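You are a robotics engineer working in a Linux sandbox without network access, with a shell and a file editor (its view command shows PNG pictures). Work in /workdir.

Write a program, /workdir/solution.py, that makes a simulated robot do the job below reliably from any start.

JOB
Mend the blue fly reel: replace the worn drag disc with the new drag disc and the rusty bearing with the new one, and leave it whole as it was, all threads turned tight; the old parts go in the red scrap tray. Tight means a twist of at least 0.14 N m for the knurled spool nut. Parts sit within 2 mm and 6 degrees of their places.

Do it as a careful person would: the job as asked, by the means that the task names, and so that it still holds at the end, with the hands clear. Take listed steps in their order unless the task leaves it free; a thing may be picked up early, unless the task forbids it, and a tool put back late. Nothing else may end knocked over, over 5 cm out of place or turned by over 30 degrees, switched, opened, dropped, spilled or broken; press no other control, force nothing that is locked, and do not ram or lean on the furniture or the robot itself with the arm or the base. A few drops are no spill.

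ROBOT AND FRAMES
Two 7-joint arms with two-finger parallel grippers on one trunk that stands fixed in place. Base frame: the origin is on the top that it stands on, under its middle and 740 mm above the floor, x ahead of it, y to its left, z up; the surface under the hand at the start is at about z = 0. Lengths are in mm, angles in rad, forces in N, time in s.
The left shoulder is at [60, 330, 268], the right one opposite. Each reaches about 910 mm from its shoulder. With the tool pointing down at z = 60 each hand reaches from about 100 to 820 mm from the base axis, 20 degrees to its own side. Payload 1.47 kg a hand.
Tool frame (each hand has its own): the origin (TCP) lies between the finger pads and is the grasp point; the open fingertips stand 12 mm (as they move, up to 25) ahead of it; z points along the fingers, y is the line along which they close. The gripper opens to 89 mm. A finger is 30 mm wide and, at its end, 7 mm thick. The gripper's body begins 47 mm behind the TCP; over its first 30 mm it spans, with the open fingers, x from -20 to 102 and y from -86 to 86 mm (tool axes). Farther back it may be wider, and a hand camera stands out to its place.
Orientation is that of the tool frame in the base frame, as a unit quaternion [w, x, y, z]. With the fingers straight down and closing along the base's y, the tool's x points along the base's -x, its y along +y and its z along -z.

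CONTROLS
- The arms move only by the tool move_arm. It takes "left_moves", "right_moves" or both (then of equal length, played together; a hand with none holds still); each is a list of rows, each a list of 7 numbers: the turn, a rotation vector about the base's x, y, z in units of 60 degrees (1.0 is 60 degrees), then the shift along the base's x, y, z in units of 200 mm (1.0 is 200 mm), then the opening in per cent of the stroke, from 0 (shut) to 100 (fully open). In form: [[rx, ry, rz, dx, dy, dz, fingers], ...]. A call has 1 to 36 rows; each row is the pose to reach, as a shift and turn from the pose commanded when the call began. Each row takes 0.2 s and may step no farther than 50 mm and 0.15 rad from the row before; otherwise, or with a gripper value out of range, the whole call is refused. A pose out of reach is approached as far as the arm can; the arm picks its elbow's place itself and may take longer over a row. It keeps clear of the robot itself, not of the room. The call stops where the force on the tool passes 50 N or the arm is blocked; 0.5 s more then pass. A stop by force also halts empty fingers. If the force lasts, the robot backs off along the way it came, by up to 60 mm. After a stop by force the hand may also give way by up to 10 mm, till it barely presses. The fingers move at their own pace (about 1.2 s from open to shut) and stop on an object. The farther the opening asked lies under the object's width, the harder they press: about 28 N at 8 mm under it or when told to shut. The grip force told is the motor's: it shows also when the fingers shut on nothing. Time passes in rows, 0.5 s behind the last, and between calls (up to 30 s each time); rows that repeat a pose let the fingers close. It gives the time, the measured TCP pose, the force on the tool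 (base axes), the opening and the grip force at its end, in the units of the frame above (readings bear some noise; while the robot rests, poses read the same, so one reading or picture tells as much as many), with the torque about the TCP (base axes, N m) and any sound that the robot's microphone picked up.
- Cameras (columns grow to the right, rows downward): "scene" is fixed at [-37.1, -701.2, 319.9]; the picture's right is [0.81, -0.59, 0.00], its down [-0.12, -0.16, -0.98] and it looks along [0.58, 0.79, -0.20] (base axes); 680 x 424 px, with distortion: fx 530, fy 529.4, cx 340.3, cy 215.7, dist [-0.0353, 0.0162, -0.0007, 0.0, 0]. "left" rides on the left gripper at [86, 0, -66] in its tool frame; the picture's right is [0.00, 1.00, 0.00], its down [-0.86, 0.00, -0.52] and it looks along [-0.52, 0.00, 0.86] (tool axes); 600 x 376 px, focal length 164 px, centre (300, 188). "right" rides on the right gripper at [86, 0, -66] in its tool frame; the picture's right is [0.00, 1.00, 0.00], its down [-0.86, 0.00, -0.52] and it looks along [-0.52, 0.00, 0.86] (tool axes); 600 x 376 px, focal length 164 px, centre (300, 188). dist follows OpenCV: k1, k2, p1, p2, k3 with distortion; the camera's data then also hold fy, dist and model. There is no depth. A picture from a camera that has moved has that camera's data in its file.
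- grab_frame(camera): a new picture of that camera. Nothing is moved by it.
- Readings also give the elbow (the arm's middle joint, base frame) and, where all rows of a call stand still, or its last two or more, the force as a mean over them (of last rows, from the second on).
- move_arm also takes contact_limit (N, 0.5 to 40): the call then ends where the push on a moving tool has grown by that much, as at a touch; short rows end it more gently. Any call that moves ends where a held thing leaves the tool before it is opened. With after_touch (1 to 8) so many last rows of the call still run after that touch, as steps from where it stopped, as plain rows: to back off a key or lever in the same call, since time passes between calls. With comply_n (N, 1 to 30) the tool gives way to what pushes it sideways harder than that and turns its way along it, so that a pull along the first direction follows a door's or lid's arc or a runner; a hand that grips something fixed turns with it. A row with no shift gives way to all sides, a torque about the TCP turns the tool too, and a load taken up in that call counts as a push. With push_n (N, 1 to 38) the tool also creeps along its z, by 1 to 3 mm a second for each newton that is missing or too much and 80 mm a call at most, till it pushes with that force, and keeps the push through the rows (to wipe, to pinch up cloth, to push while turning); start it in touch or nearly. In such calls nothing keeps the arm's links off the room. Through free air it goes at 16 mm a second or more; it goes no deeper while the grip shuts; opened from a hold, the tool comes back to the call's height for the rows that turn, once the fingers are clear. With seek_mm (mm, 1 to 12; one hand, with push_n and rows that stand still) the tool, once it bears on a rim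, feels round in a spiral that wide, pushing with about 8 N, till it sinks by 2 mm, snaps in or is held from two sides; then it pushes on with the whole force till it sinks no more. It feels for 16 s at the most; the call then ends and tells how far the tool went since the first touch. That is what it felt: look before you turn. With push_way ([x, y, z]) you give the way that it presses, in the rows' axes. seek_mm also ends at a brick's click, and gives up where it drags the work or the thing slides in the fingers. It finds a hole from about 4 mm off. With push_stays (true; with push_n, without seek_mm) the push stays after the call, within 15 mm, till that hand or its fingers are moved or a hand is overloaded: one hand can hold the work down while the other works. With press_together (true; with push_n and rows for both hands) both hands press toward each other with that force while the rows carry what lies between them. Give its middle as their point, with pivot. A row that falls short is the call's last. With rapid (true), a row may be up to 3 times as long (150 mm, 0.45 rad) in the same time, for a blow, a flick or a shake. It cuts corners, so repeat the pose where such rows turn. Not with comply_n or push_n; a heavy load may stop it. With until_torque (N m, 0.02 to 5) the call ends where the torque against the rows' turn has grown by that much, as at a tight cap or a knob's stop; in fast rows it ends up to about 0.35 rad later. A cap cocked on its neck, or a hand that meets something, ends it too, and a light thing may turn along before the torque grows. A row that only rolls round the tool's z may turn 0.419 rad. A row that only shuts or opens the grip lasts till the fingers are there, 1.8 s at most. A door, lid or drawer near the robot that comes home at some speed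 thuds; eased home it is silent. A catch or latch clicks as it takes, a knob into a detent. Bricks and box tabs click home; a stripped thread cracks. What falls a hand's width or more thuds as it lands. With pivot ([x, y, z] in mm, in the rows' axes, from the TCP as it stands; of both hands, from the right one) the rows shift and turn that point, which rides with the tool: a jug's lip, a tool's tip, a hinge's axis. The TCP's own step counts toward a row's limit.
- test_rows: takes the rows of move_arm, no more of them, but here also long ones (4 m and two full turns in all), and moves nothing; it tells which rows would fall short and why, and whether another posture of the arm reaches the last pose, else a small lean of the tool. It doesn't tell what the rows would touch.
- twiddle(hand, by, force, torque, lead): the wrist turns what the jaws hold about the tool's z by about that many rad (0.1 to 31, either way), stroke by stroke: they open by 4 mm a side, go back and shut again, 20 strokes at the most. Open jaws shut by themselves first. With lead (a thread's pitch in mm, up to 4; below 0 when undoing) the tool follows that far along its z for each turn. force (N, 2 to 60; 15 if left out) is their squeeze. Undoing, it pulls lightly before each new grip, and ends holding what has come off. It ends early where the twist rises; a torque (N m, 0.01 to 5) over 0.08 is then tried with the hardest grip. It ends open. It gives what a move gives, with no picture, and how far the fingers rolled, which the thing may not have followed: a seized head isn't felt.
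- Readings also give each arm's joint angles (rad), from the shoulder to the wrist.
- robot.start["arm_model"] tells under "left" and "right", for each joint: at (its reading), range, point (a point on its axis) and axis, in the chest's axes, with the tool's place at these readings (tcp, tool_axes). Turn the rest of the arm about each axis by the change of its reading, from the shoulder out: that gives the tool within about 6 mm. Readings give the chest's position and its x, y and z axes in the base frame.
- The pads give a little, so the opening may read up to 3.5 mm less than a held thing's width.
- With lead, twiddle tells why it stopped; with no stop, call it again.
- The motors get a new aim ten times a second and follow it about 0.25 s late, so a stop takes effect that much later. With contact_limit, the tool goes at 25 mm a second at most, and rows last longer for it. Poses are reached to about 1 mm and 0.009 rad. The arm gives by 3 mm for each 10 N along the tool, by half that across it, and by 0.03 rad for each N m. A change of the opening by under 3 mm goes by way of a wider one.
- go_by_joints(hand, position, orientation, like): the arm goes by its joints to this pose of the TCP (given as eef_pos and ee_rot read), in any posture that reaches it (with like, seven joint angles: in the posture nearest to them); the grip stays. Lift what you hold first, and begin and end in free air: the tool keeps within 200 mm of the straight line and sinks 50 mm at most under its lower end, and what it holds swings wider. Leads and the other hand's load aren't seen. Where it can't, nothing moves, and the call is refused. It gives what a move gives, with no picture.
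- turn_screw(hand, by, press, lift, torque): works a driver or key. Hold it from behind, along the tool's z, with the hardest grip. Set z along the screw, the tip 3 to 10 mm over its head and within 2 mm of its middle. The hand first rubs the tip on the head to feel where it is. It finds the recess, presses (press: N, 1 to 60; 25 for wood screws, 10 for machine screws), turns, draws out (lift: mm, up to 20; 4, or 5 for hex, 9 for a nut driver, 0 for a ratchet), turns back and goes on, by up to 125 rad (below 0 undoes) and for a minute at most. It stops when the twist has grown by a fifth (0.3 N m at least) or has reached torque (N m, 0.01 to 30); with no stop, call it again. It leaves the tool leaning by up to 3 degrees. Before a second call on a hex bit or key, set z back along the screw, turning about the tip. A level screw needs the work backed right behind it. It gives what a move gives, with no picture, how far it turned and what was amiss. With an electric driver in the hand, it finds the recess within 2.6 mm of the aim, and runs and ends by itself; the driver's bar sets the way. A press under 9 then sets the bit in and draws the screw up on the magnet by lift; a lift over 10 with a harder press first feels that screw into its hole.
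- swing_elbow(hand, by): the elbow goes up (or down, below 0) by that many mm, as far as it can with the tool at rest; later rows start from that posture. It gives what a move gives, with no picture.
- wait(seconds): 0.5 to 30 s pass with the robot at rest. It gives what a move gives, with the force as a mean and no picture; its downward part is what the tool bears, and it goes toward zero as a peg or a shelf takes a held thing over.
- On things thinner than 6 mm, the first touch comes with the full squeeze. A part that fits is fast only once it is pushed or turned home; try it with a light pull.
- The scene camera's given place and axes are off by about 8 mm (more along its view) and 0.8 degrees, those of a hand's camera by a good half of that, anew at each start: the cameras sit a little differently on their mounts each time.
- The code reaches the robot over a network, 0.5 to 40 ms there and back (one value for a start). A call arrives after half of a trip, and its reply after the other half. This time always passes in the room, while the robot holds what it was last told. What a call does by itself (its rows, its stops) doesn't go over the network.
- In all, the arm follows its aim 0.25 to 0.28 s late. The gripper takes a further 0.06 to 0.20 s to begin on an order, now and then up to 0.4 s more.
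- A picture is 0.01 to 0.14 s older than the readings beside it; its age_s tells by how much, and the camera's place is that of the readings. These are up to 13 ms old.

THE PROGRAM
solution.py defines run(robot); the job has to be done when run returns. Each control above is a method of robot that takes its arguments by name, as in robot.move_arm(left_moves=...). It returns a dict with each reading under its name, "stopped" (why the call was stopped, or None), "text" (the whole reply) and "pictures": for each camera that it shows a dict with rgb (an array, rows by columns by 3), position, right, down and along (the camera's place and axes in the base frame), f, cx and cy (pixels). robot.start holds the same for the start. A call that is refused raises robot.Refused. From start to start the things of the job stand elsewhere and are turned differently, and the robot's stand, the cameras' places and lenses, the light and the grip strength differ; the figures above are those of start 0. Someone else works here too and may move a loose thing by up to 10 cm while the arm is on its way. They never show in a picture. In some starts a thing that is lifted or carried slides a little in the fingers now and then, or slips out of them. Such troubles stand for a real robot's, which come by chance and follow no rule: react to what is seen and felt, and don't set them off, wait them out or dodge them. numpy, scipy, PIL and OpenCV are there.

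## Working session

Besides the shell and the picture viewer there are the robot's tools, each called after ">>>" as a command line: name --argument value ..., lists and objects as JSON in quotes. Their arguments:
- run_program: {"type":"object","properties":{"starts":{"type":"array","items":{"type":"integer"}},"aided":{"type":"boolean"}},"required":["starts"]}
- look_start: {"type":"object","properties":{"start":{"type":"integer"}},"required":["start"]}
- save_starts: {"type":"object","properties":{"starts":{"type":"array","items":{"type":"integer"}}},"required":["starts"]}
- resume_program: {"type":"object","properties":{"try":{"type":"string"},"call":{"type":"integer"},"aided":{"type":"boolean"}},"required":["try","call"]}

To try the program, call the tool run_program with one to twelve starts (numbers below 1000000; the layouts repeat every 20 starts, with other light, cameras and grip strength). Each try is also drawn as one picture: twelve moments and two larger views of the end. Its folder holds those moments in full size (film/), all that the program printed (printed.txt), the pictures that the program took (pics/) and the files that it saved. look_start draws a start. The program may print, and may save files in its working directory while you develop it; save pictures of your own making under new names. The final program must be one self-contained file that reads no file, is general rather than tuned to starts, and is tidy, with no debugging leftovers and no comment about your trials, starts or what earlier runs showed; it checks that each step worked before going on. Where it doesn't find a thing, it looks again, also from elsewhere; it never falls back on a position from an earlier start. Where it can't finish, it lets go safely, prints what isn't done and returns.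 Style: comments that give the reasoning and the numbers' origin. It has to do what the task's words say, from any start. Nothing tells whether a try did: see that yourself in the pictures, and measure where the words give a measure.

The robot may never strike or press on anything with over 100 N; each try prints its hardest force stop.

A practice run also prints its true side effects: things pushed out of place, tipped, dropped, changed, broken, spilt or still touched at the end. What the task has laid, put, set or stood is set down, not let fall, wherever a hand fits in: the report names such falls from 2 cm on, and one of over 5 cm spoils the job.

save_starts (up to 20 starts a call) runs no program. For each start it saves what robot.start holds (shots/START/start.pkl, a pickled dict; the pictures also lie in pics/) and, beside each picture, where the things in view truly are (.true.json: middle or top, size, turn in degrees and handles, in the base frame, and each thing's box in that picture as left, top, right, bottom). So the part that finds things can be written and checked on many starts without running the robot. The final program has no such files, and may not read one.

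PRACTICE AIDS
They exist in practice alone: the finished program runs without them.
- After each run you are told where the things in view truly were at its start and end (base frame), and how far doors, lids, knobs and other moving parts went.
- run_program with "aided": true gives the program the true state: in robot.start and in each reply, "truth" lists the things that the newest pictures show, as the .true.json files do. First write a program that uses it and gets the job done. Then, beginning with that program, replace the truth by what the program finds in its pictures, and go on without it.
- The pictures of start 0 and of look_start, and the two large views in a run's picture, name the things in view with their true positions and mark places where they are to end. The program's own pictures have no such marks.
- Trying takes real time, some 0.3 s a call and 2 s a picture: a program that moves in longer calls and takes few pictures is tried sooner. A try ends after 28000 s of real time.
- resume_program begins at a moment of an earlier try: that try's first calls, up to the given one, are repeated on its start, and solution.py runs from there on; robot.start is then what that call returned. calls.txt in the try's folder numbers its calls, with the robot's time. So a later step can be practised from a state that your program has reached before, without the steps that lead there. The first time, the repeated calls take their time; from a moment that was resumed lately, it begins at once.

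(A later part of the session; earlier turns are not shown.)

```bash
cd /workdir; cat src/70_job.py
```

```text
# --------------------------------------------------------------------------------------- the job

class Repair(Rescuer):
    """The handling of the parts."""

    def __init__(self, robot):
        parts = reel_parts()
        super().__init__(robot, Bench(parts))
        self.nut, self.spool, self.old_bearing, self.clutch, self.old_disc, self.disc, self.bearing = parts
        self.stack = [self.disc, self.clutch, self.bearing, self.spool, self.nut]
        self.handle = 0.0         # the direction in which the spool's handle stood at first
        self.nut_threaded = True

    def survey(self):
        """Finds everything before the reel is opened."""
        self.find_reel()
        self.use(max(self.hands, key=lambda hand: hand.strain(self.bench.reel.xy) + hand.sign))
        self.measure_reel()
        self.use(next(hand for hand in self.hands if hand is not self.hand))
        view = self.measure_reel()
        for part in self.bench.parts:
            if part.on_spindle:
                part.xy, part.level = self.bench.reel.xy, part.seat
            elif part.xy is None:
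                self.search(part)
        self.handle = spool_turn(view, self.spool)
        if not self.bench.tray:
            self.search("tray")
        self.bench.kept[self.spool] = self.best_spot(self.spool)        # it needs the most room

    def best_spot(self, part):
        return self.bench.spots(part, lambda xy: np.minimum(*(hand.strain(xy) for hand in self.hands)))[0]

    def grip_cost(self, part, blind):
        """Prefers a grip from which the wrist can turn the part the way it sits in the reel, for
        the spool one with the fingers on either side of its handle's direction, and a heading
        unlike those from which the camera has failed to see the part."""
        azimuth = self.hand.azimuth(self.bench.reel.xy)

        def cost(heading):
            wrist = abs(wrap(heading - part.yaw - azimuth, part.period)) if part.period else 0.0
            beside_handle = abs(np.sin(heading - self.handle - part.yaw)) if part is self.spool else 0.0
            return (150 * max(0.0, wrist - 1.6) + 40 * beside_handle
                    + 100 * sum(abs(wrap(heading - other)) < 0.9 for other in blind))
        return cost

    def measure_turn(self, part):
        """The disc's steel hub shows its square only when seen from straight above."""
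        self.approach(part.xy, shift=CAMERA_OUT - 15)
        view = self.look()
        if part in self.seen:
            part.yaw = square_turn(view, part) - self.bench.reel.yaw
        return part in self.seen and length(part.xy - view.position[:2]) < 45

    def hover(self, part):
        """Brings the fingers over a part till a picture from there shows it still under them."""
        blind = []
        for _ in range(6):
            self.use(self.best_hand(part.xy, *self.destination(part)))
            self.rise()
            self.hand.set_gap(part.width + (8 if part.on_spindle else 14))
            if part is not self.disc or part.on_spindle or self.measure_turn(part):
                before = part.xy
                pose = self.approach(part.xy, low=part.level + part.grip_height + tip_length(part.width),
                                     cost=self.grip_cost(part, blind))
                view = self.look()
                if part.on_spindle:
                    return pose
                if part is self.spool and part in self.seen:
                    part.yaw = wrap(spool_turn(view, part) - self.handle)
                if part in self.seen and length(part.xy - before) < (3 if part.period else 12):
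                    return pose._replace(xy=part.xy)
            if part not in self.seen:
                blind.append(self.hand.pose.heading)
                self.search(part, part.xy)
        raise Setback(f"the {part.name} does not stay in view")

    def destination(self, part):
        """The places to which the hand may have to take a part."""
        if part in (self.old_bearing, self.old_disc):
            return self.bench.tray.to_base([(-40, 0), (40, 0)])
        return [self.best_spot(part) if part.on_spindle else self.bench.reel.xy]

    def pick(self, part):
        """Grips a part and lifts it.  Tells whether it is in the middle of upright fingers."""
        pose = self.hover(part)
        hand, tip = self.hand, tip_length(part.width)

        def grip(aside):
            tips = part.foot + [0, 0, part.grip_height + (FINGER_HALF - abs(aside)) * np.sin(abs(pose.lean))]
            tcp = tips - pose.rotation.apply([-aside, 0, tip])
            return pose._replace(xy=tcp[:2], z=tcp[2])

        # Leaning fingers take the part near their lower corner, and upright ones stand aside if
        # something is in the way.
        aside = np.clip(60 * pose.lean, -10, 10) or max(
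            (0, 5, -5, 10, -10), key=lambda aside: min(self.bench.room_for_hand(grip(aside), hand.gap, part), 4))
        pose = grip(aside)
        self.lower(pose)
        if part is self.nut and self.nut_threaded:
            hang = hand.pose.z - part.level
            self.unscrew()
        else:
            hand.set_gap(part.width - 10)
            hang = hand.pose.z - part.level
        if abs(hand.gap - part.width) > 3:
            hand.set_gap(part.width + 8)
            raise Setback(f"the fingers did not close on the {part.name}")
        self.lift(part, hang, pose.lean)
        return aside == 0

    def unscrew(self):
        hand = self.hand
        for _ in range(6):                      # about six turns, and a call manages two and a half
            before = hand.pose.z
            reply = hand.call("twiddle", hand=hand.side, by=-31, force=25, lead=-THREAD_PITCH, torque=0.5)
            self.nut.level = min(self.nut.level + hand.pose.z - before, SPINDLE_TOP)
            if "come off" in (reply["stopped"] or ""):
                self.nut_threaded = False
                hand.set_gap(self.nut.width - 10)
                return
            hand.opening = hand.gap
        raise Setback("the spool nut does not come off")

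    def lay_aside(self):
        """Lays the held part on free table."""
        for spot in self.bench.spots(self.held, self.hand.strain):
            try:
                pose = self.approach(spot, low=self.hang)
                return self.set_down(pose.at(self.hang))
            except Setback:
                if not self.held:
                    raise
        raise GiveUp(f"there is no place to lay the {self.held.name} down")

    def put_aside(self, part):
        if part.on_spindle or part.level > 0:
            self.pick(part)
            self.lay_aside()

    def look_at_tray(self):
        for _ in range(4):
            tray = self.bench.tray
            self.approach(tray.xy, shift=30.0, cost=lambda heading: 50 * abs(np.cos(heading - tray.yaw)))
            self.look()
            if "tray" not in self.seen:
                self.search("tray", tray.xy)
            elif length(self.bench.tray.xy - tray.xy) < 30:
                return
        raise Setback("the tray does not stay in view")

    def scrap(self, part):
        """Sets an old part down in the tray: the disc in one half, the bearing in the other, with
        the fingers opening along the tray's length."""
        self.pick(part)
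        self.look_at_tray()
        tray = self.bench.tray
        spots = [tray.to_base([side * (17 if part is self.old_disc else 34), 0]) for side in (-1, 1)]
        other = self.old_bearing if part is self.old_disc else self.old_disc
        spot = max(spots, key=lambda xy: length(xy - other.xy) if other in self.seen else -self.hand.strain(xy))
        pose = self.approach(spot, low=TRAY_FLOOR + self.hang, cost=lambda heading: 50 * abs(np.cos(heading - tray.yaw)))
        self.set_down(pose.at(TRAY_FLOOR + self.hang))
        self.look_at_tray()
        if part not in self.seen or not self.bench.in_tray(part):
            raise Setback(f"the {part.name} does not show in the tray")

    def present(self, part, wrist=None):
        """Fetches a part and holds it just over the spindle, turned as it sits in the reel, or
        with the wrist wound back by a given angle."""
        for lower in self.stack[:self.stack.index(part)]:
            if not lower.on_spindle:            # it had to come off again
                self.insist(self.fit, lower)
        if not self.pick(part):                 # an awkward grip is changed on free table
            self.lay_aside()
            self.pick(part)
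        hand, xy = self.hand, self.bench.reel.xy
        expected = hand.position - [0, 0, self.hang]
        offset = (fit_part(hand.look(), part, expected, 12.0) - expected)[:2] @ unit(hand.pose.heading)
        self.check_hold()
        if abs(offset) > 3.5:
            raise Setback(f"the {part.name} sits {abs(offset):.0f} mm off in the fingers")
        headings = np.arange(0, 6.2, part.period) - part.yaw if part.period else None
        cost = prefer(hand.azimuth(xy) + (wrist or 0), 100 if wrist else 0)
        pose = self.approach(xy, low=part.seat + self.hang, shift=offset / 2, headings=headings, cost=cost)
        pose = pose.at(SPINDLE_TOP + 3 + self.hang)
        if hand.go(pose, step=4, contact_limit=4):
            hand.settle(pose)
        self.check_hold()
        return pose

    def check_seated(self, part):
        part.xy, part.level, part.on_spindle = self.bench.reel.xy, part.seat, True
        self.hand.set_gap(STROKE)
        view = self.look()
        foot = fit_part(view, part, part.foot, 2.0)
        if likeness(view, part, foot, slice(2, 8)) < 0.4:      # the spindle hides some of it
            part.on_spindle = False
            raise Setback(f"the {part.name} does not show in its place")
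        return view

    def push_on(self, level):
        """Pushes the held part down the spindle, feeling for the hole if it bears above a level.
        Feeling round with a part that is home would only work it out of the fingers.  It may have
        slid in them by a few mm, while any step that it could catch on is 9 mm high or more."""
        hand = self.hand
        rows = int(hand.pose.z - self.hang - level) // 3 + 5        # in free air it creeps 3 mm a row
        for options, slack in (({"rows": rows}, 2.5), ({"seek_mm": 4}, 4.5), ({"seek_mm": 4}, 5.5)):
            hand.press(5, **options)
            self.check_hold()
            if hand.pose.z - self.hang < level + slack:
                return True
        return False

    def fit(self, part):
        """Puts a part on the spindle; the height at which it bears tells that it is home.  A disc
        that rests on top of its square seat is tried a little turned."""
        pose, hand = self.present(part), self.hand
        for turn in (0, 5, -5, 11, -11) if part is self.disc else (0,):
            if turn:
                hand.go(pose._replace(z=hand.pose.z + 3, heading=pose.heading + np.radians(turn)), step=3)
            if self.push_on(part.seat):
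                self.release()
                return self.check_seated(part)
        raise Setback(f"the {part.name} does not go down to its seat")

    def screw_on(self, nut):
        """Starts the nut by half a turn under a light push, so that it holds when the fingers
        first open, then runs it down and tightens it."""
        if self.nut_threaded:
            self.pick(nut)
            self.lay_aside()
        self.present(nut, wrist=1.4)
        hand = self.hand
        hand.press(6, seek_mm=2)
        self.check_hold()
        hand.press(6, turn=-2.9, rows=10, until_torque=0.12)
        self.check_hold()
        self.held, self.nut_threaded = None, True
        nut.on_spindle, nut.xy, nut.level = True, self.bench.reel.xy, SPINDLE_TOP - 1
        hand.set_gap(nut.width + 8)
        for _ in range(5):
            # The fingers are kept high on the nut, or they would push the spool's handle round.
            hand.settle(hand.pose._replace(xy=nut.xy, z=nut.level + 3.7 + tip_length(nut.width)))
            reply = hand.call("twiddle", hand=hand.side, by=31, force=20, lead=THREAD_PITCH, torque=NUT_TORQUE)
            hand.opening = hand.gap
            nut.level = max(nut.level - THREAD_PITCH * reply["fingers rolled"] / (2 * np.pi), nut.seat)
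            if reply["stopped"]:
                break
        self.rise()
        if "torque asked" not in (reply["stopped"] or "") or nut.level > nut.seat + 1.5:
            raise Setback(f"the spool nut did not run down and tighten ({reply['stopped']})")
        self.check_seated(nut)

    def turn_back(self, spool):
        """The spool runs free, so if it has been turned, its handle is led back loosely."""
        hand = self.hand
        for _ in range(3):
            self.approach(spool.xy, shift=CAMERA_OUT - 15)
            now = spool_turn(self.look(), spool)
            error = wrap(now - self.handle)
            if abs(error) < np.radians(4):
                return
            hand.set_gap(HANDLE_WIDTH + 14)
            z = SPOOL_FACE + 12 + tip_length(HANDLE_WIDTH)
            pose = self.approach(spool.xy + HANDLE_ORBIT * unit(now), low=z, headings=(now, now + np.pi))
            self.lower(pose.at(z))
            hand.set_gap(HANDLE_WIDTH)
            turns = np.linspace(0, -np.clip(error, -1.2, 1.2), int(abs(error) / 0.05) + 2)[1:]
            hand.play([Pose(spool.xy + HANDLE_ORBIT * unit(now + turn), z, pose.heading + turn) for turn in turns],
                      contact_limit=4)
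            hand.set_gap(HANDLE_WIDTH + 14)
        raise GiveUp("the spool's handle does not stay where it stood")

    def recover(self, part):
        """Frees the hand after a setback and finds the part again.  To get at one that is buried
        in the frame, the spindle is stripped from the top."""
        hand = self.hand
        self.rise()
        if hand.winding > 1.7 and hand.go(hand.pose.at(OVER_LEAFLET + 50), step=20, contact_limit=10):
            hand.unwind()
        if self.held:
            self.lay_aside()
        elif not part.on_spindle:
            while not self.retrieve(part):
                self.tried = []
                topmost = max((other for other in self.bench.parts if other.on_spindle), key=lambda other: other.seat)
                self.insist(self.put_aside, topmost)

    def insist(self, step, part):
        for attempt in range(7):
            try:
                if attempt:
                    self.recover(part)
                return step(part)
            except Setback as setback:
                print(f"Trying again: {setback}.")
        raise GiveUp(f"no attempt with the {part.name} worked")

    def steps(self):
        return [("take off the", self.put_aside, self.nut), ("take off the", self.put_aside, self.spool),
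                ("scrap the", self.scrap, self.old_bearing), ("take off the", self.put_aside, self.clutch),
                ("scrap the", self.scrap, self.old_disc), ("fit the", self.fit, self.disc),
                ("fit the", self.fit, self.clutch), ("fit the", self.fit, self.bearing),
                ("fit the", self.fit, self.spool), ("tighten the", self.screw_on, self.nut),
                ("turn back the", self.turn_back, self.spool)]


def run(robot):
    repair = Repair(robot)
    steps = repair.steps()
    try:
        repair.survey()
        while steps:
            repair.insist(*steps[0][1:])
            steps.pop(0)
        print("The reel is mended and the old parts are in the tray.")
    except (GiveUp, Setback, robot.Refused) as reason:
        print(f"Stopped: {reason}. Not done: {', '.join(f'{verb} {part.name}' for verb, _, part in steps)}.")
    try:
        if repair.held:
            repair.lay_aside()
        repair.rest()
    except (GiveUp, Setback, robot.Refused) as reason:
        print(f"The hand could not be cleared: {reason}.")
```

```bash
cd /workdir; cat dev/hook.py; cat dev/rl; cat dev/sg; cat dev/seg; cat dev/inject.py; cat dev/rep.py
```

```text
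# ================================================================= DEV HOOK (not in the final file)
import pickle as _pk, time as _time, traceback as _tb
_TN={'spool nut':'knurled spool nut','spool':'reel spool'}
_L=None; _S={'n':0,'truth':{},'rep':None,'calls':0,'clock':0}
def _log(*a):
    global _L
    if _L is None: _L=open('log.txt','w')
    print('[%d %.0f]'%(_S['calls'],_S['clock']),*a,file=_L,flush=True)
def _f(x,n=1): return np.round(np.asarray(x,float),n).tolist()
class _Robot:
    def __init__(s,r): s.r=r; s.start=r.start; s.Refused=r.Refused
    def __getattr__(s,name):
        fn=getattr(s.r,name)
        def call(**kw):
            try: rep=fn(**kw)
            except s.r.Refused as e:
                _log('REFUSED',name,e); raise
            _S['calls']+=1; _S['clock']=rep.get('clock',_S['clock'])
            side=kw.get('hand') or kw.get('camera') or ('left' if 'left_moves' in kw else 'right')
            opt={k:(v if not isinstance(v,list) else len(v)) for k,v in kw.items() if k not in('hand',)}
            if name=='grab_frame':
                _S['truth']={t['name']:t for t in rep.get('truth') or []}
            elif name=='test_rows':
                if 'every row' not in rep['text']: _log('  test',rep['text'][-230:].replace('\n',' '))
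            elif name!='wait':
                R=Rotation.from_quat(np.roll(rep[side+'_ee_rot'],-1)).apply([1,0,0])
                extra=[l for l in rep['text'].split('\n') if not l.startswith(('clock','left_','right_','chest','right joints','left joints','stopped'))]
                _log('  .',name,side[0],' '.join(f'{k[:7]}={v}' for k,v in opt.items()),rep[side+'_eef_pos'],'h%.0f'%np.degrees(angle_of(R)),'F',rep[side+'_ft_force'],'g',rep[side+'_finger_gap'],'el',_f(rep[side+'_elbow'],0),'j',_f(np.array(rep[side+'_joint angles'])[[0,1,2,6]]),rep['stopped'] or '',*extra)
            return rep
        return call
_look0=Hand.look
def _look(self):
    v=_look0(self); _S['n']+=1; rp=_S['rep']; v.n=_S['n']; v.truth=_S['truth']
    P={k:x for k,x in v.picture.items() if k!='rgb'}
    P.update(png=cv2.imencode('.png',np.asarray(v.picture['rgb']))[1],truth=list(_S['truth'].values()),mount=self.mount.copy(),side=self.side,tcp=self.position,gap=self.gap,heading=self.pose.heading,
             held=rp.held.name if rp.held else None,hang=rp.hang,reel=rp.bench.reel and tuple(rp.bench.reel),tray=rp.bench.tray and tuple(rp.bench.tray),parts=[(p.name,p.on_spindle,p.xy,p.level) for p in rp.bench.parts],why=[f.name for f in _tb.extract_stack()[-8:-1] if f.name not in('w','_look','look','_clook')][-1])
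    _pk.dump(P,open('v%03d.pkl'%_S['n'],'wb'))
    msg=''
    if rp.held:
        t=_S['truth'].get(_TN.get(rp.held.name,rp.held.name))
        if t: msg='HELD true offset %s dz %.1f tilt %s yaw %s'%(_f(turned(np.array(t['centre'][:2])-self.position[:2],-self.pose.heading)),t['foot_top_z'][0]-(self.position[2]-rp.hang),t['tilt'],t['yaw'])
    _log('PIC v%03d'%_S['n'],P['why'],msg)
    return v
Hand.look=_look
_clook0=Crew.look
def _clook(self,*a,**k):
    v=_clook0(self,*a,**k); out=[]
    for p in self.bench.parts:
        t=_S['truth'].get(_TN.get(p.name,p.name))
        if p in self.seen: out.append(f"{p.name} {_f(p.foot,0)}"+(f" e{_f(p.xy-t['centre'][:2])}" if t else ' NO-TRUTH' if _S['truth'] else '')+(f" TILT{t['tilt']}" if t and t['tilt']>3 else ''))
        elif t and not p.on_spindle and p is not self.held and length(v.position[:2]-t['centre'][:2])<0.8*v.position[2]: out.append(f"(unseen {p.name} {t['centre']} t{t['tilt']})")
    if 'tray' in self.seen:
        t=_S['truth'].get('scrap tray'); out.append(f"tray {_f(self.bench.tray.xy,0)}"+(f" e{_f(self.bench.tray.xy-t['centre'][:2])}" if t else ''))
    _log('   sees',' | '.join(out)); return v
Crew.look=_clook
def _wrap(cls,name,after=None):
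    fn=getattr(cls,name)
    def w(self,*a,**k):
        _log(name.upper(),self.hand.side,*[x.name if isinstance(x,Part) else _f(x,0) for x in a if isinstance(x,(Part,np.ndarray))])
        try: r=fn(self,*a,**k)
        except (Setback,GiveUp) as e:
            _log('!!',name,repr(e)); raise
        if after: after(self,r,*a)
        return r
    setattr(cls,name,w)
def _seated(self,v,part):
    f=fit_part(v,part,part.foot,2.0)
    _log('SEATED',part.name,'likeness %.2f'%likeness(v,part,f,slice(2,8)),[(n[:9],t['centre'][:2],t['foot_top_z'],t['yaw'],t['tilt']) for n,t in _S['truth'].items() if 'centre' in t and length(self.bench.reel.xy-t['centre'][:2])<50])
for _n in ('put_aside','scrap','fit','screw_on','search','recover','pick','lay_aside','rest','present','turn_back','retrieve','salvage'): _wrap(Repair,_n)
_find0=find_lie; _CASES=[]
def find_lie(views,part,around,reach,*a):
    t0=_time.process_time(); lie=_find0(views,part,around,reach,*a)
    ts=[v.truth.get(_TN.get(part.name,part.name)) for v in views]; t=next((t for t in ts[::-1] if t),None)
    _log('LIE',part.name,'case %d n%d at %s merit %.2f'%(len(_CASES),len(views),_f(around,0),lie.merit),_f(lie.middle),'tilt %.0f dir %.0f'%(np.degrees(np.arccos(lie.axis[2])),np.degrees(angle_of(lie.axis))),
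         t and 'TRUE %s t%s err %.1f'%(t['centre'],t['tilt'],length(lie.middle+lie.axis*(t['size'][2]-part.face)/2-t['centre'])),'cpu %.0f'%(_time.process_time()-t0))
    _CASES.append(dict(part=part.name,truth=t,close=[v.n for v in views],around=around,reach=reach,lie=tuple(lie),bare=np.packbits(a[0].bare))); _pk.dump(_CASES,open('cases.pkl','wb'))
    return lie
_lower0=Repair.lower
def _lower(self,goal):
    if any(g[1] is goal for g in _S.get('grips',[])):
        k,g=next((k,g) for k,g in enumerate(_S['grips']) if g[1] is goal)
        _log('GRIP #%d merit %.0f (best %.0f)'%(k,g[0],_S['grips'][0][0]),_f(goal.position),'h%.0f rel %.0f lean %.0f -> %.0f w%.0f'%(*np.degrees([goal.heading,goal.heading-self.hand.azimuth(goal.xy),goal.lean,g[3]]),g[2]),'clear %.1f'%self.bench.clearance(hand_outline(goal,g[2]+6),_S['gp']).min())
    return _lower0(self,goal)
Repair.lower=_lower
_wrap(Repair,'grips',lambda s,r,p,l:_S.update(grips=r,gp=p))
_wrap(Repair,'measure_reel',lambda s,r:_log('REEL',_f(s.bench.reel.xy,2),_f(np.degrees(s.bench.reel.yaw),2),'mount',_f(s.hand.mount[:3]),_f(np.degrees(s.hand.mount[3:]),2)))
_wrap(Repair,'measure_turn',lambda s,r,p:_log('TURN',r,_f(np.degrees(p.yaw)),'true',_f(wrap((_S['truth'].get(p.name) or {'yaw':np.nan})['yaw'],90))))
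_wrap(Repair,'check_seated',_seated)
_init0=Repair.__init__
def _init(self,robot): _init0(self,robot); _S['rep']=self
Repair.__init__=_init
_insist0=Repair.insist; _steps0=Repair.steps
def _dump(self,lost=None):
    _pk.dump(dict(step=_S['step'],calls=_S['calls'],lost=lost,
        parts=[dict(p.__dict__) for p in self.bench.parts] and [{k:v for k,v in p.__dict__.items() if k in ('on_spindle','xy','level','yaw')} for p in self.bench.parts],
        reel=tuple(self.bench.reel),tray=tuple(self.bench.tray),bare=np.packbits(self.bench.bare),mounts=[h.mount for h in self.hands],side=self.hand.side,handle=self.handle,nut=self.nut_threaded),open('%s%04d.pkl'%('lost' if lost else 'state',_S['calls']),'wb'))
_recover0=Repair.recover
def _recover(self,part):
    if not self.held: _dump(self,part.name)
    return _recover0(self,part)
Repair.recover=_recover
def _insist(self,step,part):
    _log('STEP',part.name,'cpu %.0f'%_time.process_time())
    _S['step']=[i for i,(_,s,p) in enumerate(_steps0(self)) if s==step and p is part][:1]; _S['step']=(_S['step'] or [0])[0]; _dump(self)
    return _insist0(self,step,part)
Repair.insist=_insist
_run0=run
def run(robot):
    _S['truth']={t['name']:t for t in robot.start.get('truth') or []}
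    try: _run0(_Robot(robot))
    except Exception:
        _log(_tb.format_exc()); print('CRASH',_tb.format_exc()[-300:])
    finally:
        b=_S['rep'].bench; cv2.imwrite('map.png',np.dstack([b.bare*255,np.clip(b.from_tall*2,0,255),(b.from_tall<=0)*255]).astype(np.uint8)[::-1,::-1]); _log('END cpu %.0f'%_time.process_time())
#!/bin/sh
# compact rescue log
for r in "$@"; do echo "== $r"; grep -E "DROP|LIE|GRIP #|!! salvage|!! lay|!! pick" /workdir/runs/$(echo $r | sed 's/\./_start/')/log.txt | sed -E 's/^\[([0-9]+) [0-9]+\]/\1/; s/\.0\b//g; s/ cpu.*//; s/LIE .* case/ L/; s/ at \[[^]]*\]//; s/Setback//; s/, /,/g; s/merit/m/; s/the fingers //' | cut -c1-125; done
#!/bin/sh
dev/seg $1 $2 $3 400 | sed -E 's/el \[[^]]*\] j \[[^]]*\]//' | cut -c1-${4:-170}
#!/bin/sh
# seg run from to [width]
awk -v a=$2 -v b=$3 '{n=substr($1,2)+0} n>=a&&n<=b' runs/$1/log.txt | grep -v '!! \(present\|fit\|put_aside\|screw\|scrap\)\|\] PIC .*[a-z] $\|PUT_ASIDE\|\] FIT\|PRESENT' | sed -E 's/; the commanded pose is now the measured one//; s/move_arm //; s/stopped in row/STOP/; s/ \((left|right) hand\)//; s/the force on the tool changed by as much as was asked/contact/; s/tool went since the first touch/went/; s/test .*\(row/test (/; s/; it does with.*//; s/the arm would //; s/ of the arm reaches the last pose//; s/ reaches the last pose from here//; s/(left_mo|right_m)=/n/; s/\.0([],])/\1/g' | awk '/ test /{k=$0; sub(/.*test \( [0-9]*:/,"",k); gsub(/short by [^;]*;/,"",k); c[k]++; next} {for(k in c) print "     test x" c[k] k; delete c; print} END{for(k in c) print "     test x" c[k] k}' | cut -c1-${4:-200}
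# ---- dev: drops things on purpose
import random as _rnd
_INJ={'first':_rnd.choice(_FIRST),'step':-1,'left':0,'target':None}
_call0=Hand.call
def _call(self,control,**kw):
    rp=_S['rep']; key=self.side+'_moves'
    if control=='move_arm' and rp.held and _INJ['left']>0 and 'push_n' not in kw and _tb.extract_stack()[-3].name=='travel' and not any(f.name=='salvage' for f in _tb.extract_stack()):
        rows=kw[key]; pos=self.aim_position+200*np.array(rows)[:,3:6]
        d=length(pos[:,:2]-rp.bench.reel.xy); T=_INJ['target']
        ok=[i for i in range(len(rows)) if abs(d[i]-T)<11 and pos[i,2]-rp.hang>50]
        if ok:
            _INJ['left']-=1; _INJ['target']=_rnd.uniform(*_RANGE); i=ok[0]
            rows=[list(r) for r in rows[:i+1]]
            _call0(self,control,**{key:rows})
            _call0(self,control,**{key:[[0]*6+[100*(self.gap+8)/STROKE]]}); self.robot.wait(seconds=1.0)
            rep=dict(_call0(self,control,**{key:[[0]*6+[100*self.opening/STROKE]]})); rep['stopped']='dropped'
            self.look(); t=_S['truth'].get(_TN.get(rp.held.name,rp.held.name))
            _log('DROP',rp.held.name,'at d=%.0f'%d[i],t and ('-> d=%.0f'%length(t['centre'][:2]-rp.bench.reel.xy),t['centre'],t['foot_top_z'],'tilt',t['tilt']))
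            return rep
    return _call0(self,control,**kw)
Hand.call=_call
_insist1=Repair.insist
def _insist(self,step,part):
    _INJ['step']+=1
    _INJ['left']=_PER if _INJ['step']>=_INJ['first'] else 0; _INJ['target']=_rnd.uniform(*_RANGE)
    return _insist1(self,step,part)
Repair.insist=_insist
def rep(f,a,b):
    f='/workdir/'+f; s=open(f).read(); assert a in s,(f,a); open(f,'w').write(s.replace(a,b))
def between(f,a,b,new):
    f='/workdir/'+f; s=open(f).read(); i=s.index(a); j=s.index(b,i) if b else len(s); open(f,'w').write(s[:i]+new+s[j:])
```

```bash
cd /workdir; dev/rl 025.112 | tail -25 | cut -c1-220; wc -l runs/025_start112/log.txt
```

```text
== 025.112
79 DROP spool at d=2 ('-> d=5',[246,-55,75],[43,107],'tilt',7)
79 !! lay_aside ('the spool has left the fingers')
106  L 0 n6 m 0.83 [245.7,-56.9,64.6] tilt 7 dir 71 TRUE [246,-55,75] t7 err 0.8
110 GRIP #0 m -24 (best -24) [246.8,-53.8,105.8] h71 rel 15 lean -10 -> -2 w25 clear 11.6
150  L 1 n6 m 0.92 [250.5,112.3,15.3] tilt 0 dir -79 TRUE [250,113,24] t0 err 1.6
174 DROP rusty bearing at d=52 ('-> d=69',[227,15,16],[12,19],'tilt',0)
201  L 2 n6 m 0.55 [226.9,14.5,14.6] tilt 173 dir -39 TRUE [227,15,16] t0 err 1.7
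205 GRIP #0 m -23 (best -23) [225.2,16.9,36.6] h-54 rel 8 lean 0 -> -6 w22 clear 1.6
244  L 3 n6 m 0.78 [289.4,-180,2.8] tilt 2 dir -172 TRUE [290,-180,4] t0 err 1.1
288 DROP clutch plate at d=13 ('-> d=28',[259,-76,43],[25,60],'tilt',158)
288 !! lay_aside ('the clutch plate has left the fingers')
315  L 4 n6 m 0.56 [258,-74,46.1] tilt 158 dir -68 TRUE [259,-76,43] t158 err 1
319 GRIP #0 m -86 (best -86) [256,-69.1,66.2] h-68 rel -4 lean -20 -> 66 w47 clear 0.6
395  L 5 n1 m 0.70 [139.7,-70,5.1] tilt 2 dir -20 TRUE [142,-70,6] t0 err 4
857 runs/025_start112/log.txt
```

```bash
cd /workdir; dev/seg 025_start112 319 400 250 | head -40; echo; dev/seg 025_start123 60 140 220 | tail -45
```

```text
[319 678]   . l n1 [256.8, -69.1, 117.3] h-68 F [1.3, -0.3, 1.1] g 52.6 el [137, 210, 527] j [0.9, 0.3, 0.2, 0] 
[319 678] GRIP #0 merit -86 (best -86) [256, -69.1, 66.2] h-68 rel -4 lean -20 -> 66 w47 clear 0.6
[320 679]   . l n1 [256, -69.7, 117.2] h-68 F [0.3, -0.2, -0.5] g 52.6 el [141, 208, 529] j [0.9, 0.3, 0.2, 0] 
[321 681]   . l n8 contact=6 [256.4, -68.6, 80.6] h-68 F [0.2, -0.2, -0.7] g 52.6 el [148, 196, 520] j [0.9, 0.4, 0.2, 0] 
[322 682]   . l n3 contact=6 [255.7, -69, 68.7] h-68 F [0.3, -0.1, 0.1] g 52.6 el [150, 194, 516] j [0.9, 0.4, 0.2, 0] 
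[323 683]   . l n1 [255.8, -68.9, 66.6] h-68 F [0.3, 0, 0.6] g 52.6 el [154, 192, 515] j [0.9, 0.4, 0.2, 0] 
[324 684]   . l n1 [254.9, -69.6, 66.5] h-68 F [1, -0.3, 0.6] g 47.1 el [154, 192, 515] j [0.9, 0.4, 0.2, 0] 
[325 687]   . l n6 contact=20 [254.6, -69.5, 119.8] h-68 F [-0.7, 0.4, -1.2] g 47.1 el [139, 214, 526] j [0.9, 0.3, 0.3, 0] 
     test x3 the arm is stretched;  no clear posture)
[330 693]   . l n20 [139.9, -69.4, 51] h-29 F [-0.2, 0.4, -0.5] g 47.1 el [95, 246, 555] j [1, 0.1, 0.3, 0.9] 
[331 697]   . l n20 [140, -70.7, 47.4] h36 F [0.4, 0.1, -0.5] g 47.1 el [24, 90, 445] j [1.7, 0.8, 0.1, 2.8] 
[332 698]   . l n3 contact=4 [139.6, -70.7, 35] h36 F [-0.4, -0.1, -0.2] g 47.1 el [24, 89, 438] j [1.7, 0.8, 0.1, 2.8] 
[333 701]   . l n20 contact=3 [140.5, -70.6, 23.3] h37 F [-0.4, -0.4, 0.5] g 47.1 el [24, 86, 431] j [1.7, 0.8, 0.1, 2.8] STOP 11: contact; the commanded pose now lies on the row's line, as far along as the tool got
[334 702]   . l n1 [139.7, -71.3, 23.1] h37 F [-0.1, -0.7, 0.3] g 55.0 el [24, 84, 428] j [1.7, 0.8, 0.1, 2.8] 
[335 704]   . l n5 contact=10 [106.7, -93.3, 43.1] h37 F [-0.4, 0.7, -0.5] g 55.0 el [21, 77, 422] j [1.7, 0.9, 0.2, 2.8] 
[336 708]   . l n7 contact=20 [107.1, -93.7, 112.6] h37 F [-0.2, -0.2, 0] g 55.0 el [26, 103, 458] j [1.7, 0.7, 0.2, 2.7] 
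[337 709]   . l n1 contact=20 [107.2, -93.9, 120.2] h37 F [-0.2, -0.4, 1.2] g 55.0 el [22, 105, 460] j [1.7, 0.7, 0.2, 2.7] 
[338 710]   . l n1 [107.2, -94, 120.3] h37 F [-0.8, 0.5, -0.6] g 88.8 el [22, 105, 460] j [1.7, 0.7, 0.2, 2.7] 
     test x55 meet the other arm;  another posture)
[395 720] LIE clutch plate case 5 n1 at [158, -58] merit 0.70 [139.7, -70, 5.1] tilt 2 dir -20 TRUE [142, -70, 6] t0 err 4.0 cpu 3
     test x5 meet the other arm;  another posture)

[77 377]   . l n8 [416.5, 296.9, 500.7] h-5 F [0, -0.6, 0.5] g 35.4 el [215, 492, 465] j [-1, 1, 2.4, 0.9] 
[78 380]   . go_by_joints l positio=3 orienta=4 like=7 [416.3, 296.6, 500.9] h-5 F [-0.3, -0.7, 0.2] g 35.4 el [42, 331, 564] j [0.1, -0.2, 0, -0] 
[79 382]   . r n1 [419.6, -297.6, 500.9] h5 F [0, 0, 0.7] g 33.0 el [56, -389, 559] j [1, -0.3, -0.7, 0.2] 
[81 387]   . r n20 [150.6, -2.3, 325.1] h90 F [1.1, 0.1, 0.1] g 33.0 el [60, -418, 553] j [1.5, -0.5, -0.1, -0.2] 
[83 390]   . r n7 [145.6, 0.5, 112] h90 F [0, 0.2, -0.7] g 33.0 el [65, -350, 567] j [1.5, -0.2, -0.2, -0.2] 
[85 391]    sees 
[86 392]   . r n1 [146.4, 1.6, 112] h90 F [-0.7, 0.2, 0.2] g 33.0 el [68, -350, 568] j [1.5, -0.2, -0.2, -0.2] 
[87 394]   . r n4 contact=6 [147.9, -0.4, 97] h90 F [-0.4, -0.7, 1] g 33.0 el [66, -341, 564] j [1.5, -0.2, -0.2, -0.2] 
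[88 395]   . r n3 contact=6 [147.2, 0.3, 84.7] h90 F [0.2, 0.2, -0.7] g 33.0 el [69, -328, 570] j [1.5, -0.2, -0.2, -0.2] 
[89 396]   . r n1 [147.5, -0.1, 83.2] h90 F [-0.4, -0.2, -0.3] g 33.0 el [69, -328, 566] j [1.5, -0.2, -0.2, -0.2] 
[90 396]   . r n1 [147.5, 0.2, 83.4] h90 F [0.2, -0.1, 0.4] g 33.0 el [69, -328, 566] j [1.5, -0.2, -0.2, -0.2] 
[91 397]   . r n1 [148.4, -0.6, 83.3] h90 F [0.4, 0.5, -0.6] g 33.0 el [69, -328, 566] j [1.5, -0.2, -0.2, -0.2] 
[92 398]   . r n1 [148.4, -0.6, 83.3] h90 F [-0.6, 0.2, 0.5] g 24.7 el [69, -328, 566] j [1.5, -0.2, -0.2, -0.2] 
[93 401]   . r n6 contact=20 [148.4, -0.7, 142.3] h90 F [-0.5, -0.4, -1.1] g 24.7 el [60, -372, 562] j [1.4, -0.3, -0.1, -0.2] 
[93 401] LAY_ASIDE right
[95 405]   . r n17 [259.4, 150.6, 66.7] h90 F [-1.3, -0.6, -1.3] g 24.7 el [101, -174, 515] j [1.4, 0.4, -0.2, -0.5] 
[96 406]   . r n2 contact=4 [259.6, 150.5, 61.4] h90 F [-0.2, 0, -1.5] g 24.7 el [97, -174, 518] j [1.4, 0.4, -0.2, -0.5] 
[97 408]   . r n18 contact=3 [260.1, 151.1, 55.9] h90 F [0.3, 0.3, -0.7] g 24.7 el [100, -170, 512] j [1.4, 0.4, -0.2, -0.5] STOP 6: contact; the commanded pose now lies on the row's line, as far along as the tool got
[98 409]   . r n1 [260, 151.1, 55.9] h90 F [-0.3, -0.1, 1.1] g 32.5 el [100, -170, 512] j [1.4, 0.4, -0.2, -0.5] 
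[99 412]   . r n6 contact=20 [260.1, 151.1, 113.1] h90 F [0, 0.2, 0.3] g 32.5 el [99, -195, 530] j [1.4, 0.3, -0.2, -0.5] 
[99 412] STEP rusty bearing cpu 18
[99 412] SCRAP right rusty bearing
[99 412] PICK right rusty bearing
[99 412] REST right
[101 417]   . r n20 [357, -129.5, 502] h44 F [0.2, 0.8, 0.3] g 32.5 el [69, -368, 562] j [1.2, -0.3, -0.4, -0.1] 
[102 419]   . r n8 [420.9, -297.4, 499.7] h5 F [0.2, 0.3, 0.3] g 32.5 el [58, -388, 560] j [1, -0.3, -0.6, 0.2] 
[103 420]   . l n1 [416.2, 296.6, 500.8] h-5 F [-0.1, 0.3, -0.2] g 30.4 el [42, 331, 564] j [0.1, -0.2, 0, -0] 
[105 425]   . l n20 [146.5, 1.4, 290.1] h-15 F [-0.2, 0.5, -0.1] g 30.4 el [-83, 363, 528] j [0.4, -0.6, 0.7, 0.7] 
[106 426]   . l n6 [150.1, -1.4, 111.9] h-15 F [0.5, 0.4, -0.1] g 30.4 el [-32, 318, 552] j [0.4, -0.4, 1, 0.7] 
[108 428]    sees spool nut [178, -140, 0] e[-1.5, 0.3] | spool [262, 151, 0] e[1.7, -0.6] | new drag disc [18, -101, 0] e[-1.1, 1.7] | new bearing [55, -205, 0] e[-2.2, 1.1]
[109 429]   . l n1 [149.1, -0.6, 111.9] h-15 F [0.2, -0.4, -0.4] g 30.4 el [-33, 319, 547] j [0.4, -0.4, 1, 0.7] 
[110 431]   . l n6 contact=6 [147.6, -0.2, 85.8] h-15 F [0.6, 0.5, -0.6] g 30.4 el [-15, 305, 554] j [0.3, -0.3, 1, 0.7] 
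[111 432]   . l n3 contact=6 [147.3, -1, 72.2] h-15 F [-0.4, 0.1, 0.2] g 30.4 el [-0, 298, 558] j [0.3, -0.2, 1.1, 0.8] 
[112 432]   . l n1 [148.2, 0, 71.1] h-15 F [0.4, 0.2, 0.6] g 30.4 el [-0, 298, 558] j [0.3, -0.2, 1.1, 0.8] 
[113 434]   . l n1 [148.2, 0.2, 72.3] h-15 F [0.3, -0.5, -0.1] g 21.0 el [-3, 302, 557] j [0.3, -0.3, 1.1, 0.8] 
[114 436]   . l n5 contact=20 [149, -0.2, 113.7] h-15 F [0.8, 0.5, -0.2] g 21.0 el [-40, 321, 548] j [0.4, -0.4, 1, 0.7] 
[116 441]   . l n20 [238, 174.5, 85.5] h-90 F [-0.4, -0.1, -1] g 21.0 el [-58, 384, 536] j [0.5, -0.6, 0.3, -1] 
[117 444]   . l n13 [279.9, 300.6, 61.2] h-165 F [-0.9, 0.2, 0.1] g 21.0 el [-50, 393, 537] j [0.4, -0.6, -0.3, -2.6] 
[119 445] PIC v012 look_at_tray HELD true offset [-0.2, -0.5] dz -0.2 tilt 1 yaw 121.0
[119 445]    sees tray [247, 300] e[-1, -0.3]
[121 450]   . l n20 [254.5, 274.6, 59.5] h-41 F [0.9, 0.2, -0.5] g 21.0 el [-91, 332, 523] j [0.1, -0.7, 0.3, -0.6] 
[122 451]   . l n7 [253.1, 273.8, 53.6] h-39 F [-0.9, 0.1, 0.1] g 21.0 el [-87, 316, 524] j [0, -0.7, 0.4, -0.6]  left hand out of reach, approached as far as the arm can: row 1 (row 1: meet the robot's body; short by 11
[123 452] RECOVER left rusty bearing
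[123 452] LAY_ASIDE left
     test x17 meet the robot's body;  another posture)
```

```bash
cd /workdir; for s in 112 113 114 116 138; do echo == $s; n=$(grep -n "cannot get to \[419" runs/025_start$s/log.txt | head -1 | cut -d: -f1); head -$n runs/025_start$s/log.txt | grep -E " \. " | tail -3 | cut -c1-230; head -$n runs/025_start$s/log.txt | grep " test " | tail -10 | sed -E 's/.*\(row/(row/' | cut -c1-90 | sort | uniq -c | head -5; done; grep " test " runs/025_start123/log.txt | tail -3 | cut -c1-300
```

```text
== 112
[336 708]   . move_arm l left_mo=7 contact=20 [107.1, -93.7, 112.6] h37 F [-0.2, -0.2, 0.0] g 55.0 el [26.0, 103.0, 458.0] j [1.7, 0.7, 0.2, 2.7] 
[337 709]   . move_arm l left_mo=1 contact=20 [107.2, -93.9, 120.2] h37 F [-0.2, -0.4, 1.2] g 55.0 el [22.0, 105.0, 460.0] j [1.7, 0.7, 0.2, 2.7] 
[338 710]   . move_arm l left_mo=1 [107.2, -94.0, 120.3] h37 F [-0.8, 0.5, -0.6] g 88.8 el [22.0, 105.0, 460.0] j [1.7, 0.7, 0.2, 2.7] 
     10 (row 1: the arm would meet the other arm; short by 14.0 mm and 0.105 rad; another posture 
== 113
[2072 1666]   . move_arm l left_mo=2 contact=20 [101.6, -141.4, 97.6] h3 F [-0.6, 0.3, 0.6] g 89.0 el [69.0, 208.0, 536.0] j [1.4, 0.3, 0.3, 2.1]  left hand out of reach, approached as far as the arm can: row 1 (row 1: the arm wou
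[2074 1669]   . move_arm l left_mo=2 contact=20 [101.6, -141.4, 97.6] h3 F [-0.1, 0.6, -0.5] g 89.0 el [69.0, 208.0, 536.0] j [1.4, 0.3, 0.3, 2.1]  left hand out of reach, approached as far as the arm can: row 1 (row 1: the arm wo
[2076 1671]   . move_arm l left_mo=2 contact=20 [101.6, -141.4, 97.6] h3 F [-0.4, -0.3, -0.2] g 89.0 el [69.0, 208.0, 536.0] j [1.4, 0.3, 0.3, 2.1]  left hand out of reach, approached as far as the arm can: row 1 (row 1: the arm w
     10 (row 1: the arm would meet the other arm; short by 0.0 mm and 0.105 rad; another posture o
== 114
[359 700]   . move_arm l left_mo=1 contact=20 [126.7, -80.0, 103.0] h36 F [0.9, -0.3, -0.1] g 63.7 el [21.0, 126.0, 483.0] j [1.7, 0.6, 0.0, 2.7]  left hand out of reach, approached as far as the arm can: row 1 (row 1: the arm wou
[554 710]   . move_arm l left_mo=1 contact=20 [126.7, -80.1, 103.0] h36 F [0.6, 0.2, -0.2] g 63.7 el [21.0, 126.0, 483.0] j [1.7, 0.6, 0.0, 2.7]  left hand out of reach, approached as far as the arm can: row 1 (row 1: the arm woul
[556 712]   . move_arm l left_mo=1 contact=20 [126.7, -80.0, 103.0] h36 F [-0.8, -1.2, -1.5] g 63.7 el [21.0, 126.0, 483.0] j [1.7, 0.6, 0.0, 2.7]  left hand out of reach, approached as far as the arm can: row 1 (row 1: the arm wo
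     10 (row 1: the arm would meet the other arm; short by 0.0 mm and 0.122 rad; another posture o
== 116
[293 629]   . move_arm l left_mo=1 contact=20 [315.9, -213.9, 112.3] h-120 F [-1.2, -0.6, 0.2] g 29.8 el [121.0, 40.0, 287.0] j [1.4, 1.3, -0.4, -0.9] 
[294 631]   . move_arm l left_mo=1 [315.9, -213.8, 112.1] h-120 F [-0.3, 0.0, -0.2] g 88.3 el [121.0, 40.0, 287.0] j [1.4, 1.3, -0.4, -0.9] 
[766 652]   . move_arm l left_mo=1 [315.9, -213.8, 112.0] h-120 F [0.3, 0.2, -0.1] g 35.5 el [121.0, 40.0, 287.0] j [1.4, 1.3, -0.4, -0.9] 
     10 (row 2: joint 4 at its end (1 is at the shoulder); short by 1.0 mm and 0.175 rad; another 
== 138
[1627 1002]   . move_arm l left_mo=3 contact=20 [249.3, -89.1, 84.8] h23 F [0.2, -0.4, -1.0] g 89.0 el [57.0, 136.0, 492.0] j [1.6, 0.5, -0.0, 2.6]  left hand out of reach, approached as far as the arm can: row 1 (row 1: the arm w
[1629 1004]   . move_arm l left_mo=3 contact=20 [249.3, -89.1, 84.8] h23 F [-0.4, 0.9, -0.9] g 89.0 el [57.0, 136.0, 492.0] j [1.6, 0.5, -0.0, 2.6]  left hand out of reach, approached as far as the arm can: row 1 (row 1: the arm w
[1631 1007]   . move_arm l left_mo=3 contact=20 [249.3, -89.1, 84.8] h23 F [-0.5, 0.0, 0.6] g 89.0 el [57.0, 136.0, 492.0] j [1.6, 0.5, -0.0, 2.6]  left hand out of reach, approached as far as the arm can: row 1 (row 1: the arm wo
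     10 (row 1: the arm would meet the other arm; short by 0.0 mm and 0.105 rad; another posture o
[1564 452]   test left hand would fall short: row 1, 2 (row 1: the arm would meet the robot's body; short by 11.0 mm and 0.0 rad; another posture of the arm reaches the last pose)
[1565 452]   test left hand would fall short: row 1, 2 (row 1: the arm would meet the robot's body; short by 11.0 mm and 0.0 rad; another posture of the arm reaches the last pose)
[1566 452]   test left hand would fall short: row 1, 2, 3, 4, 5, 6, 7, 8, 9, 10, 11, 12, 13, 14, 15, 16, 17, 18, 19, 20 (row 1: the arm would meet the robot's body; short by 11.0 mm and 0.0 rad; another posture of the arm reaches the last pose)
```

```bash
cd /workdir; cat runs/025_start126/printed.txt | cut -c1-160 | tail -12; grep -n -E "passe[sd]|50 N|force on the tool (rose|passed)|blocked" runs/025_start126/log.txt | cut -c1-330 | head; echo; cat runs/025_start115/printed.txt | cut -c1-160 | tail -8; grep -n -E "passe[sd]|50 N|blocked" runs/025_start115/log.txt | cut -c1-330 | head
```

```text
Trying again: the spool nut has left the fingers.
Trying again: the fingers met something on their way down.
Trying again: the spool has left the fingers.
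Trying again: the rusty bearing has left the fingers.
Trying again: the clutch plate has left the fingers.
Trying again: the right hand was held up on its way.
Trying again: the right hand was held up on its way.
Trying again: the right hand was held up on its way.
Trying again: the right hand was held up on its way.
Trying again: the right hand was held up on its way.
Trying again: the right hand was held up on its way.
Stopped: no attempt with the clutch plate worked. Not done: take off the clutch plate, scrap the worn drag disc, fit the new drag disc, fit the clutch plate, fi
776:[928 1807]   . move_arm r right_m=16 [453.3, -841.6, 121.2] h75 F [-0.3, 0.0, -0.2] g 88.5 el [183.0, -526.0, 458.0] j [-1.0, 0.7, 0.2, -2.2] stopped in row 16 (right hand): the force on the tool passed its limit at 50 N (the readings are from after the stop); the commanded pose is now the measured one stops so far: 1, the h
780:[930 1812]   . move_arm r right_m=20 [381.4, -487.7, 499.0] h43 F [1.2, -0.3, 1.0] g 88.5 el [64.0, -290.0, 562.0] j [-1.0, -0.3, 0.4, -1.3]  stops so far: 1, the hardest at 50 N
781:[931 1814]   . move_arm r right_m=8 [418.4, -300.1, 500.7] h5 F [0.2, -0.4, -1.2] g 88.5 el [55.0, -239.0, 552.0] j [-1.1, -0.4, 0.8, -0.3]  stops so far: 1, the hardest at 50 N
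782:[932 1816]   . go_by_joints r positio=3 orienta=4 like=7 [418.7, -300.1, 500.9] h5 F [0.7, -0.3, -0.5] g 88.5 el [43.0, -332.0, 563.0] j [0.1, -0.2, 0.0, -0.0]  stops so far: 1, the hardest at 50 N

Trying again: the clutch plate has left the fingers.
Trying again: the new bearing has left the fingers.
Trying again: the spool has left the fingers.
Trying again: the fingers did not close on the spool.
Trying again: the spool nut has left the fingers.
Trying again: the fingers did not close on the spool nut.
Trying again: the fingers met something on their way down.
Stopped: the spool nut is nowhere to be seen. Not done: tighten the spool nut, turn back the spool.
1088:[1285 2295]   . move_arm r right_m=12 contact=6 [331.3, -39.9, 65.9] h68 F [-0.4, 0.6, 0.9] g 33.4 el [33.0, -214.0, 541.0] j [-0.9, -0.3, 1.8, -0.8] stopped in row 12 (right hand): the force on the tool passed its limit at 50 N (the readings are from after the stop); the commanded pose is now the measured one stops so far:
1093:[1286 2297]   . move_arm r right_m=5 contact=20 [331.1, -39.5, 112.7] h68 F [-0.1, -0.1, -0.6] g 33.4 el [14.0, -236.0, 547.0] j [-0.6, -0.3, 1.4, -0.7]  stops so far: 1, the hardest at 50 N
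1095:[1287 2298]   . move_arm r right_m=1 contact=20 [331.0, -39.7, 112.5] h68 F [-0.8, 0.1, 0.0] g 33.4 el [14.0, -237.0, 549.0] j [-0.6, -0.3, 1.4, -0.7]  stops so far: 1, the hardest at 50 N
1096:[1288 2300]   . move_arm r right_m=1 [331.0, -39.1, 112.4] h68 F [-0.3, 0.1, 0.1] g 89.0 el [11.0, -237.0, 547.0] j [-0.6, -0.3, 1.4, -0.7]  stops so far: 1, the hardest at 50 N
1097:[1290 2305]   . move_arm r right_m=20 [331.0, -37.6, 112.2] h-59 F [-0.2, -1.1, -0.1] g 89.0 el [-64.0, -147.0, 468.0] j [-0.7, -0.8, 1.5, 1.1]  stops so far: 1, the hardest at 50 N
1098:[1291 2307]   . move_arm r right_m=8 [331.0, -36.3, 112.4] h-105 F [1.1, -0.5, -0.1] g 89.0 el [-77.0, -126.0, 434.0] j [-0.8, -1.0, 1.4, 1.9]  stops so far: 1, the hardest at 50 N
1100:[1295 2311]   . move_arm r right_m=11 [366.2, -85.5, 112.2] h-45 F [-1.0, -0.4, -0.5] g 89.0 el [-30.0, -150.0, 483.0] j [-0.8, -0.8, 1.4, 0.8]  stops so far: 1, the hardest at 50 N
1102:[1299 2315]   . move_arm r right_m=11 [307.6, -53.8, 112.0] h15 F [-0.8, -1.3, -0.1] g 89.0 el [-53.0, -210.0, 518.0] j [-0.5, -0.6, 1.3, 0.0]  stops so far: 1, the hardest at 50 N
1104:[1303 2319]   . move_arm r right_m=11 [335.1, 1.8, 111.9] h75 F [-0.1, 0.4, -0.2] g 89.0 el [37.0, -221.0, 543.0] j [-0.9, -0.3, 1.7, -0.8]  stops so far: 1, the hardest at 50 N
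1106:[1307 2323]   . move_arm r right_m=11 [334.2, -63.6, 112.7] h135 F [0.2, -0.6, 0.2] g 89.0 el [33.0, -273.0, 558.0] j [-0.3, -0.2, 1.1, -1.8]  stops so far: 1, the hardest at 50 N
```

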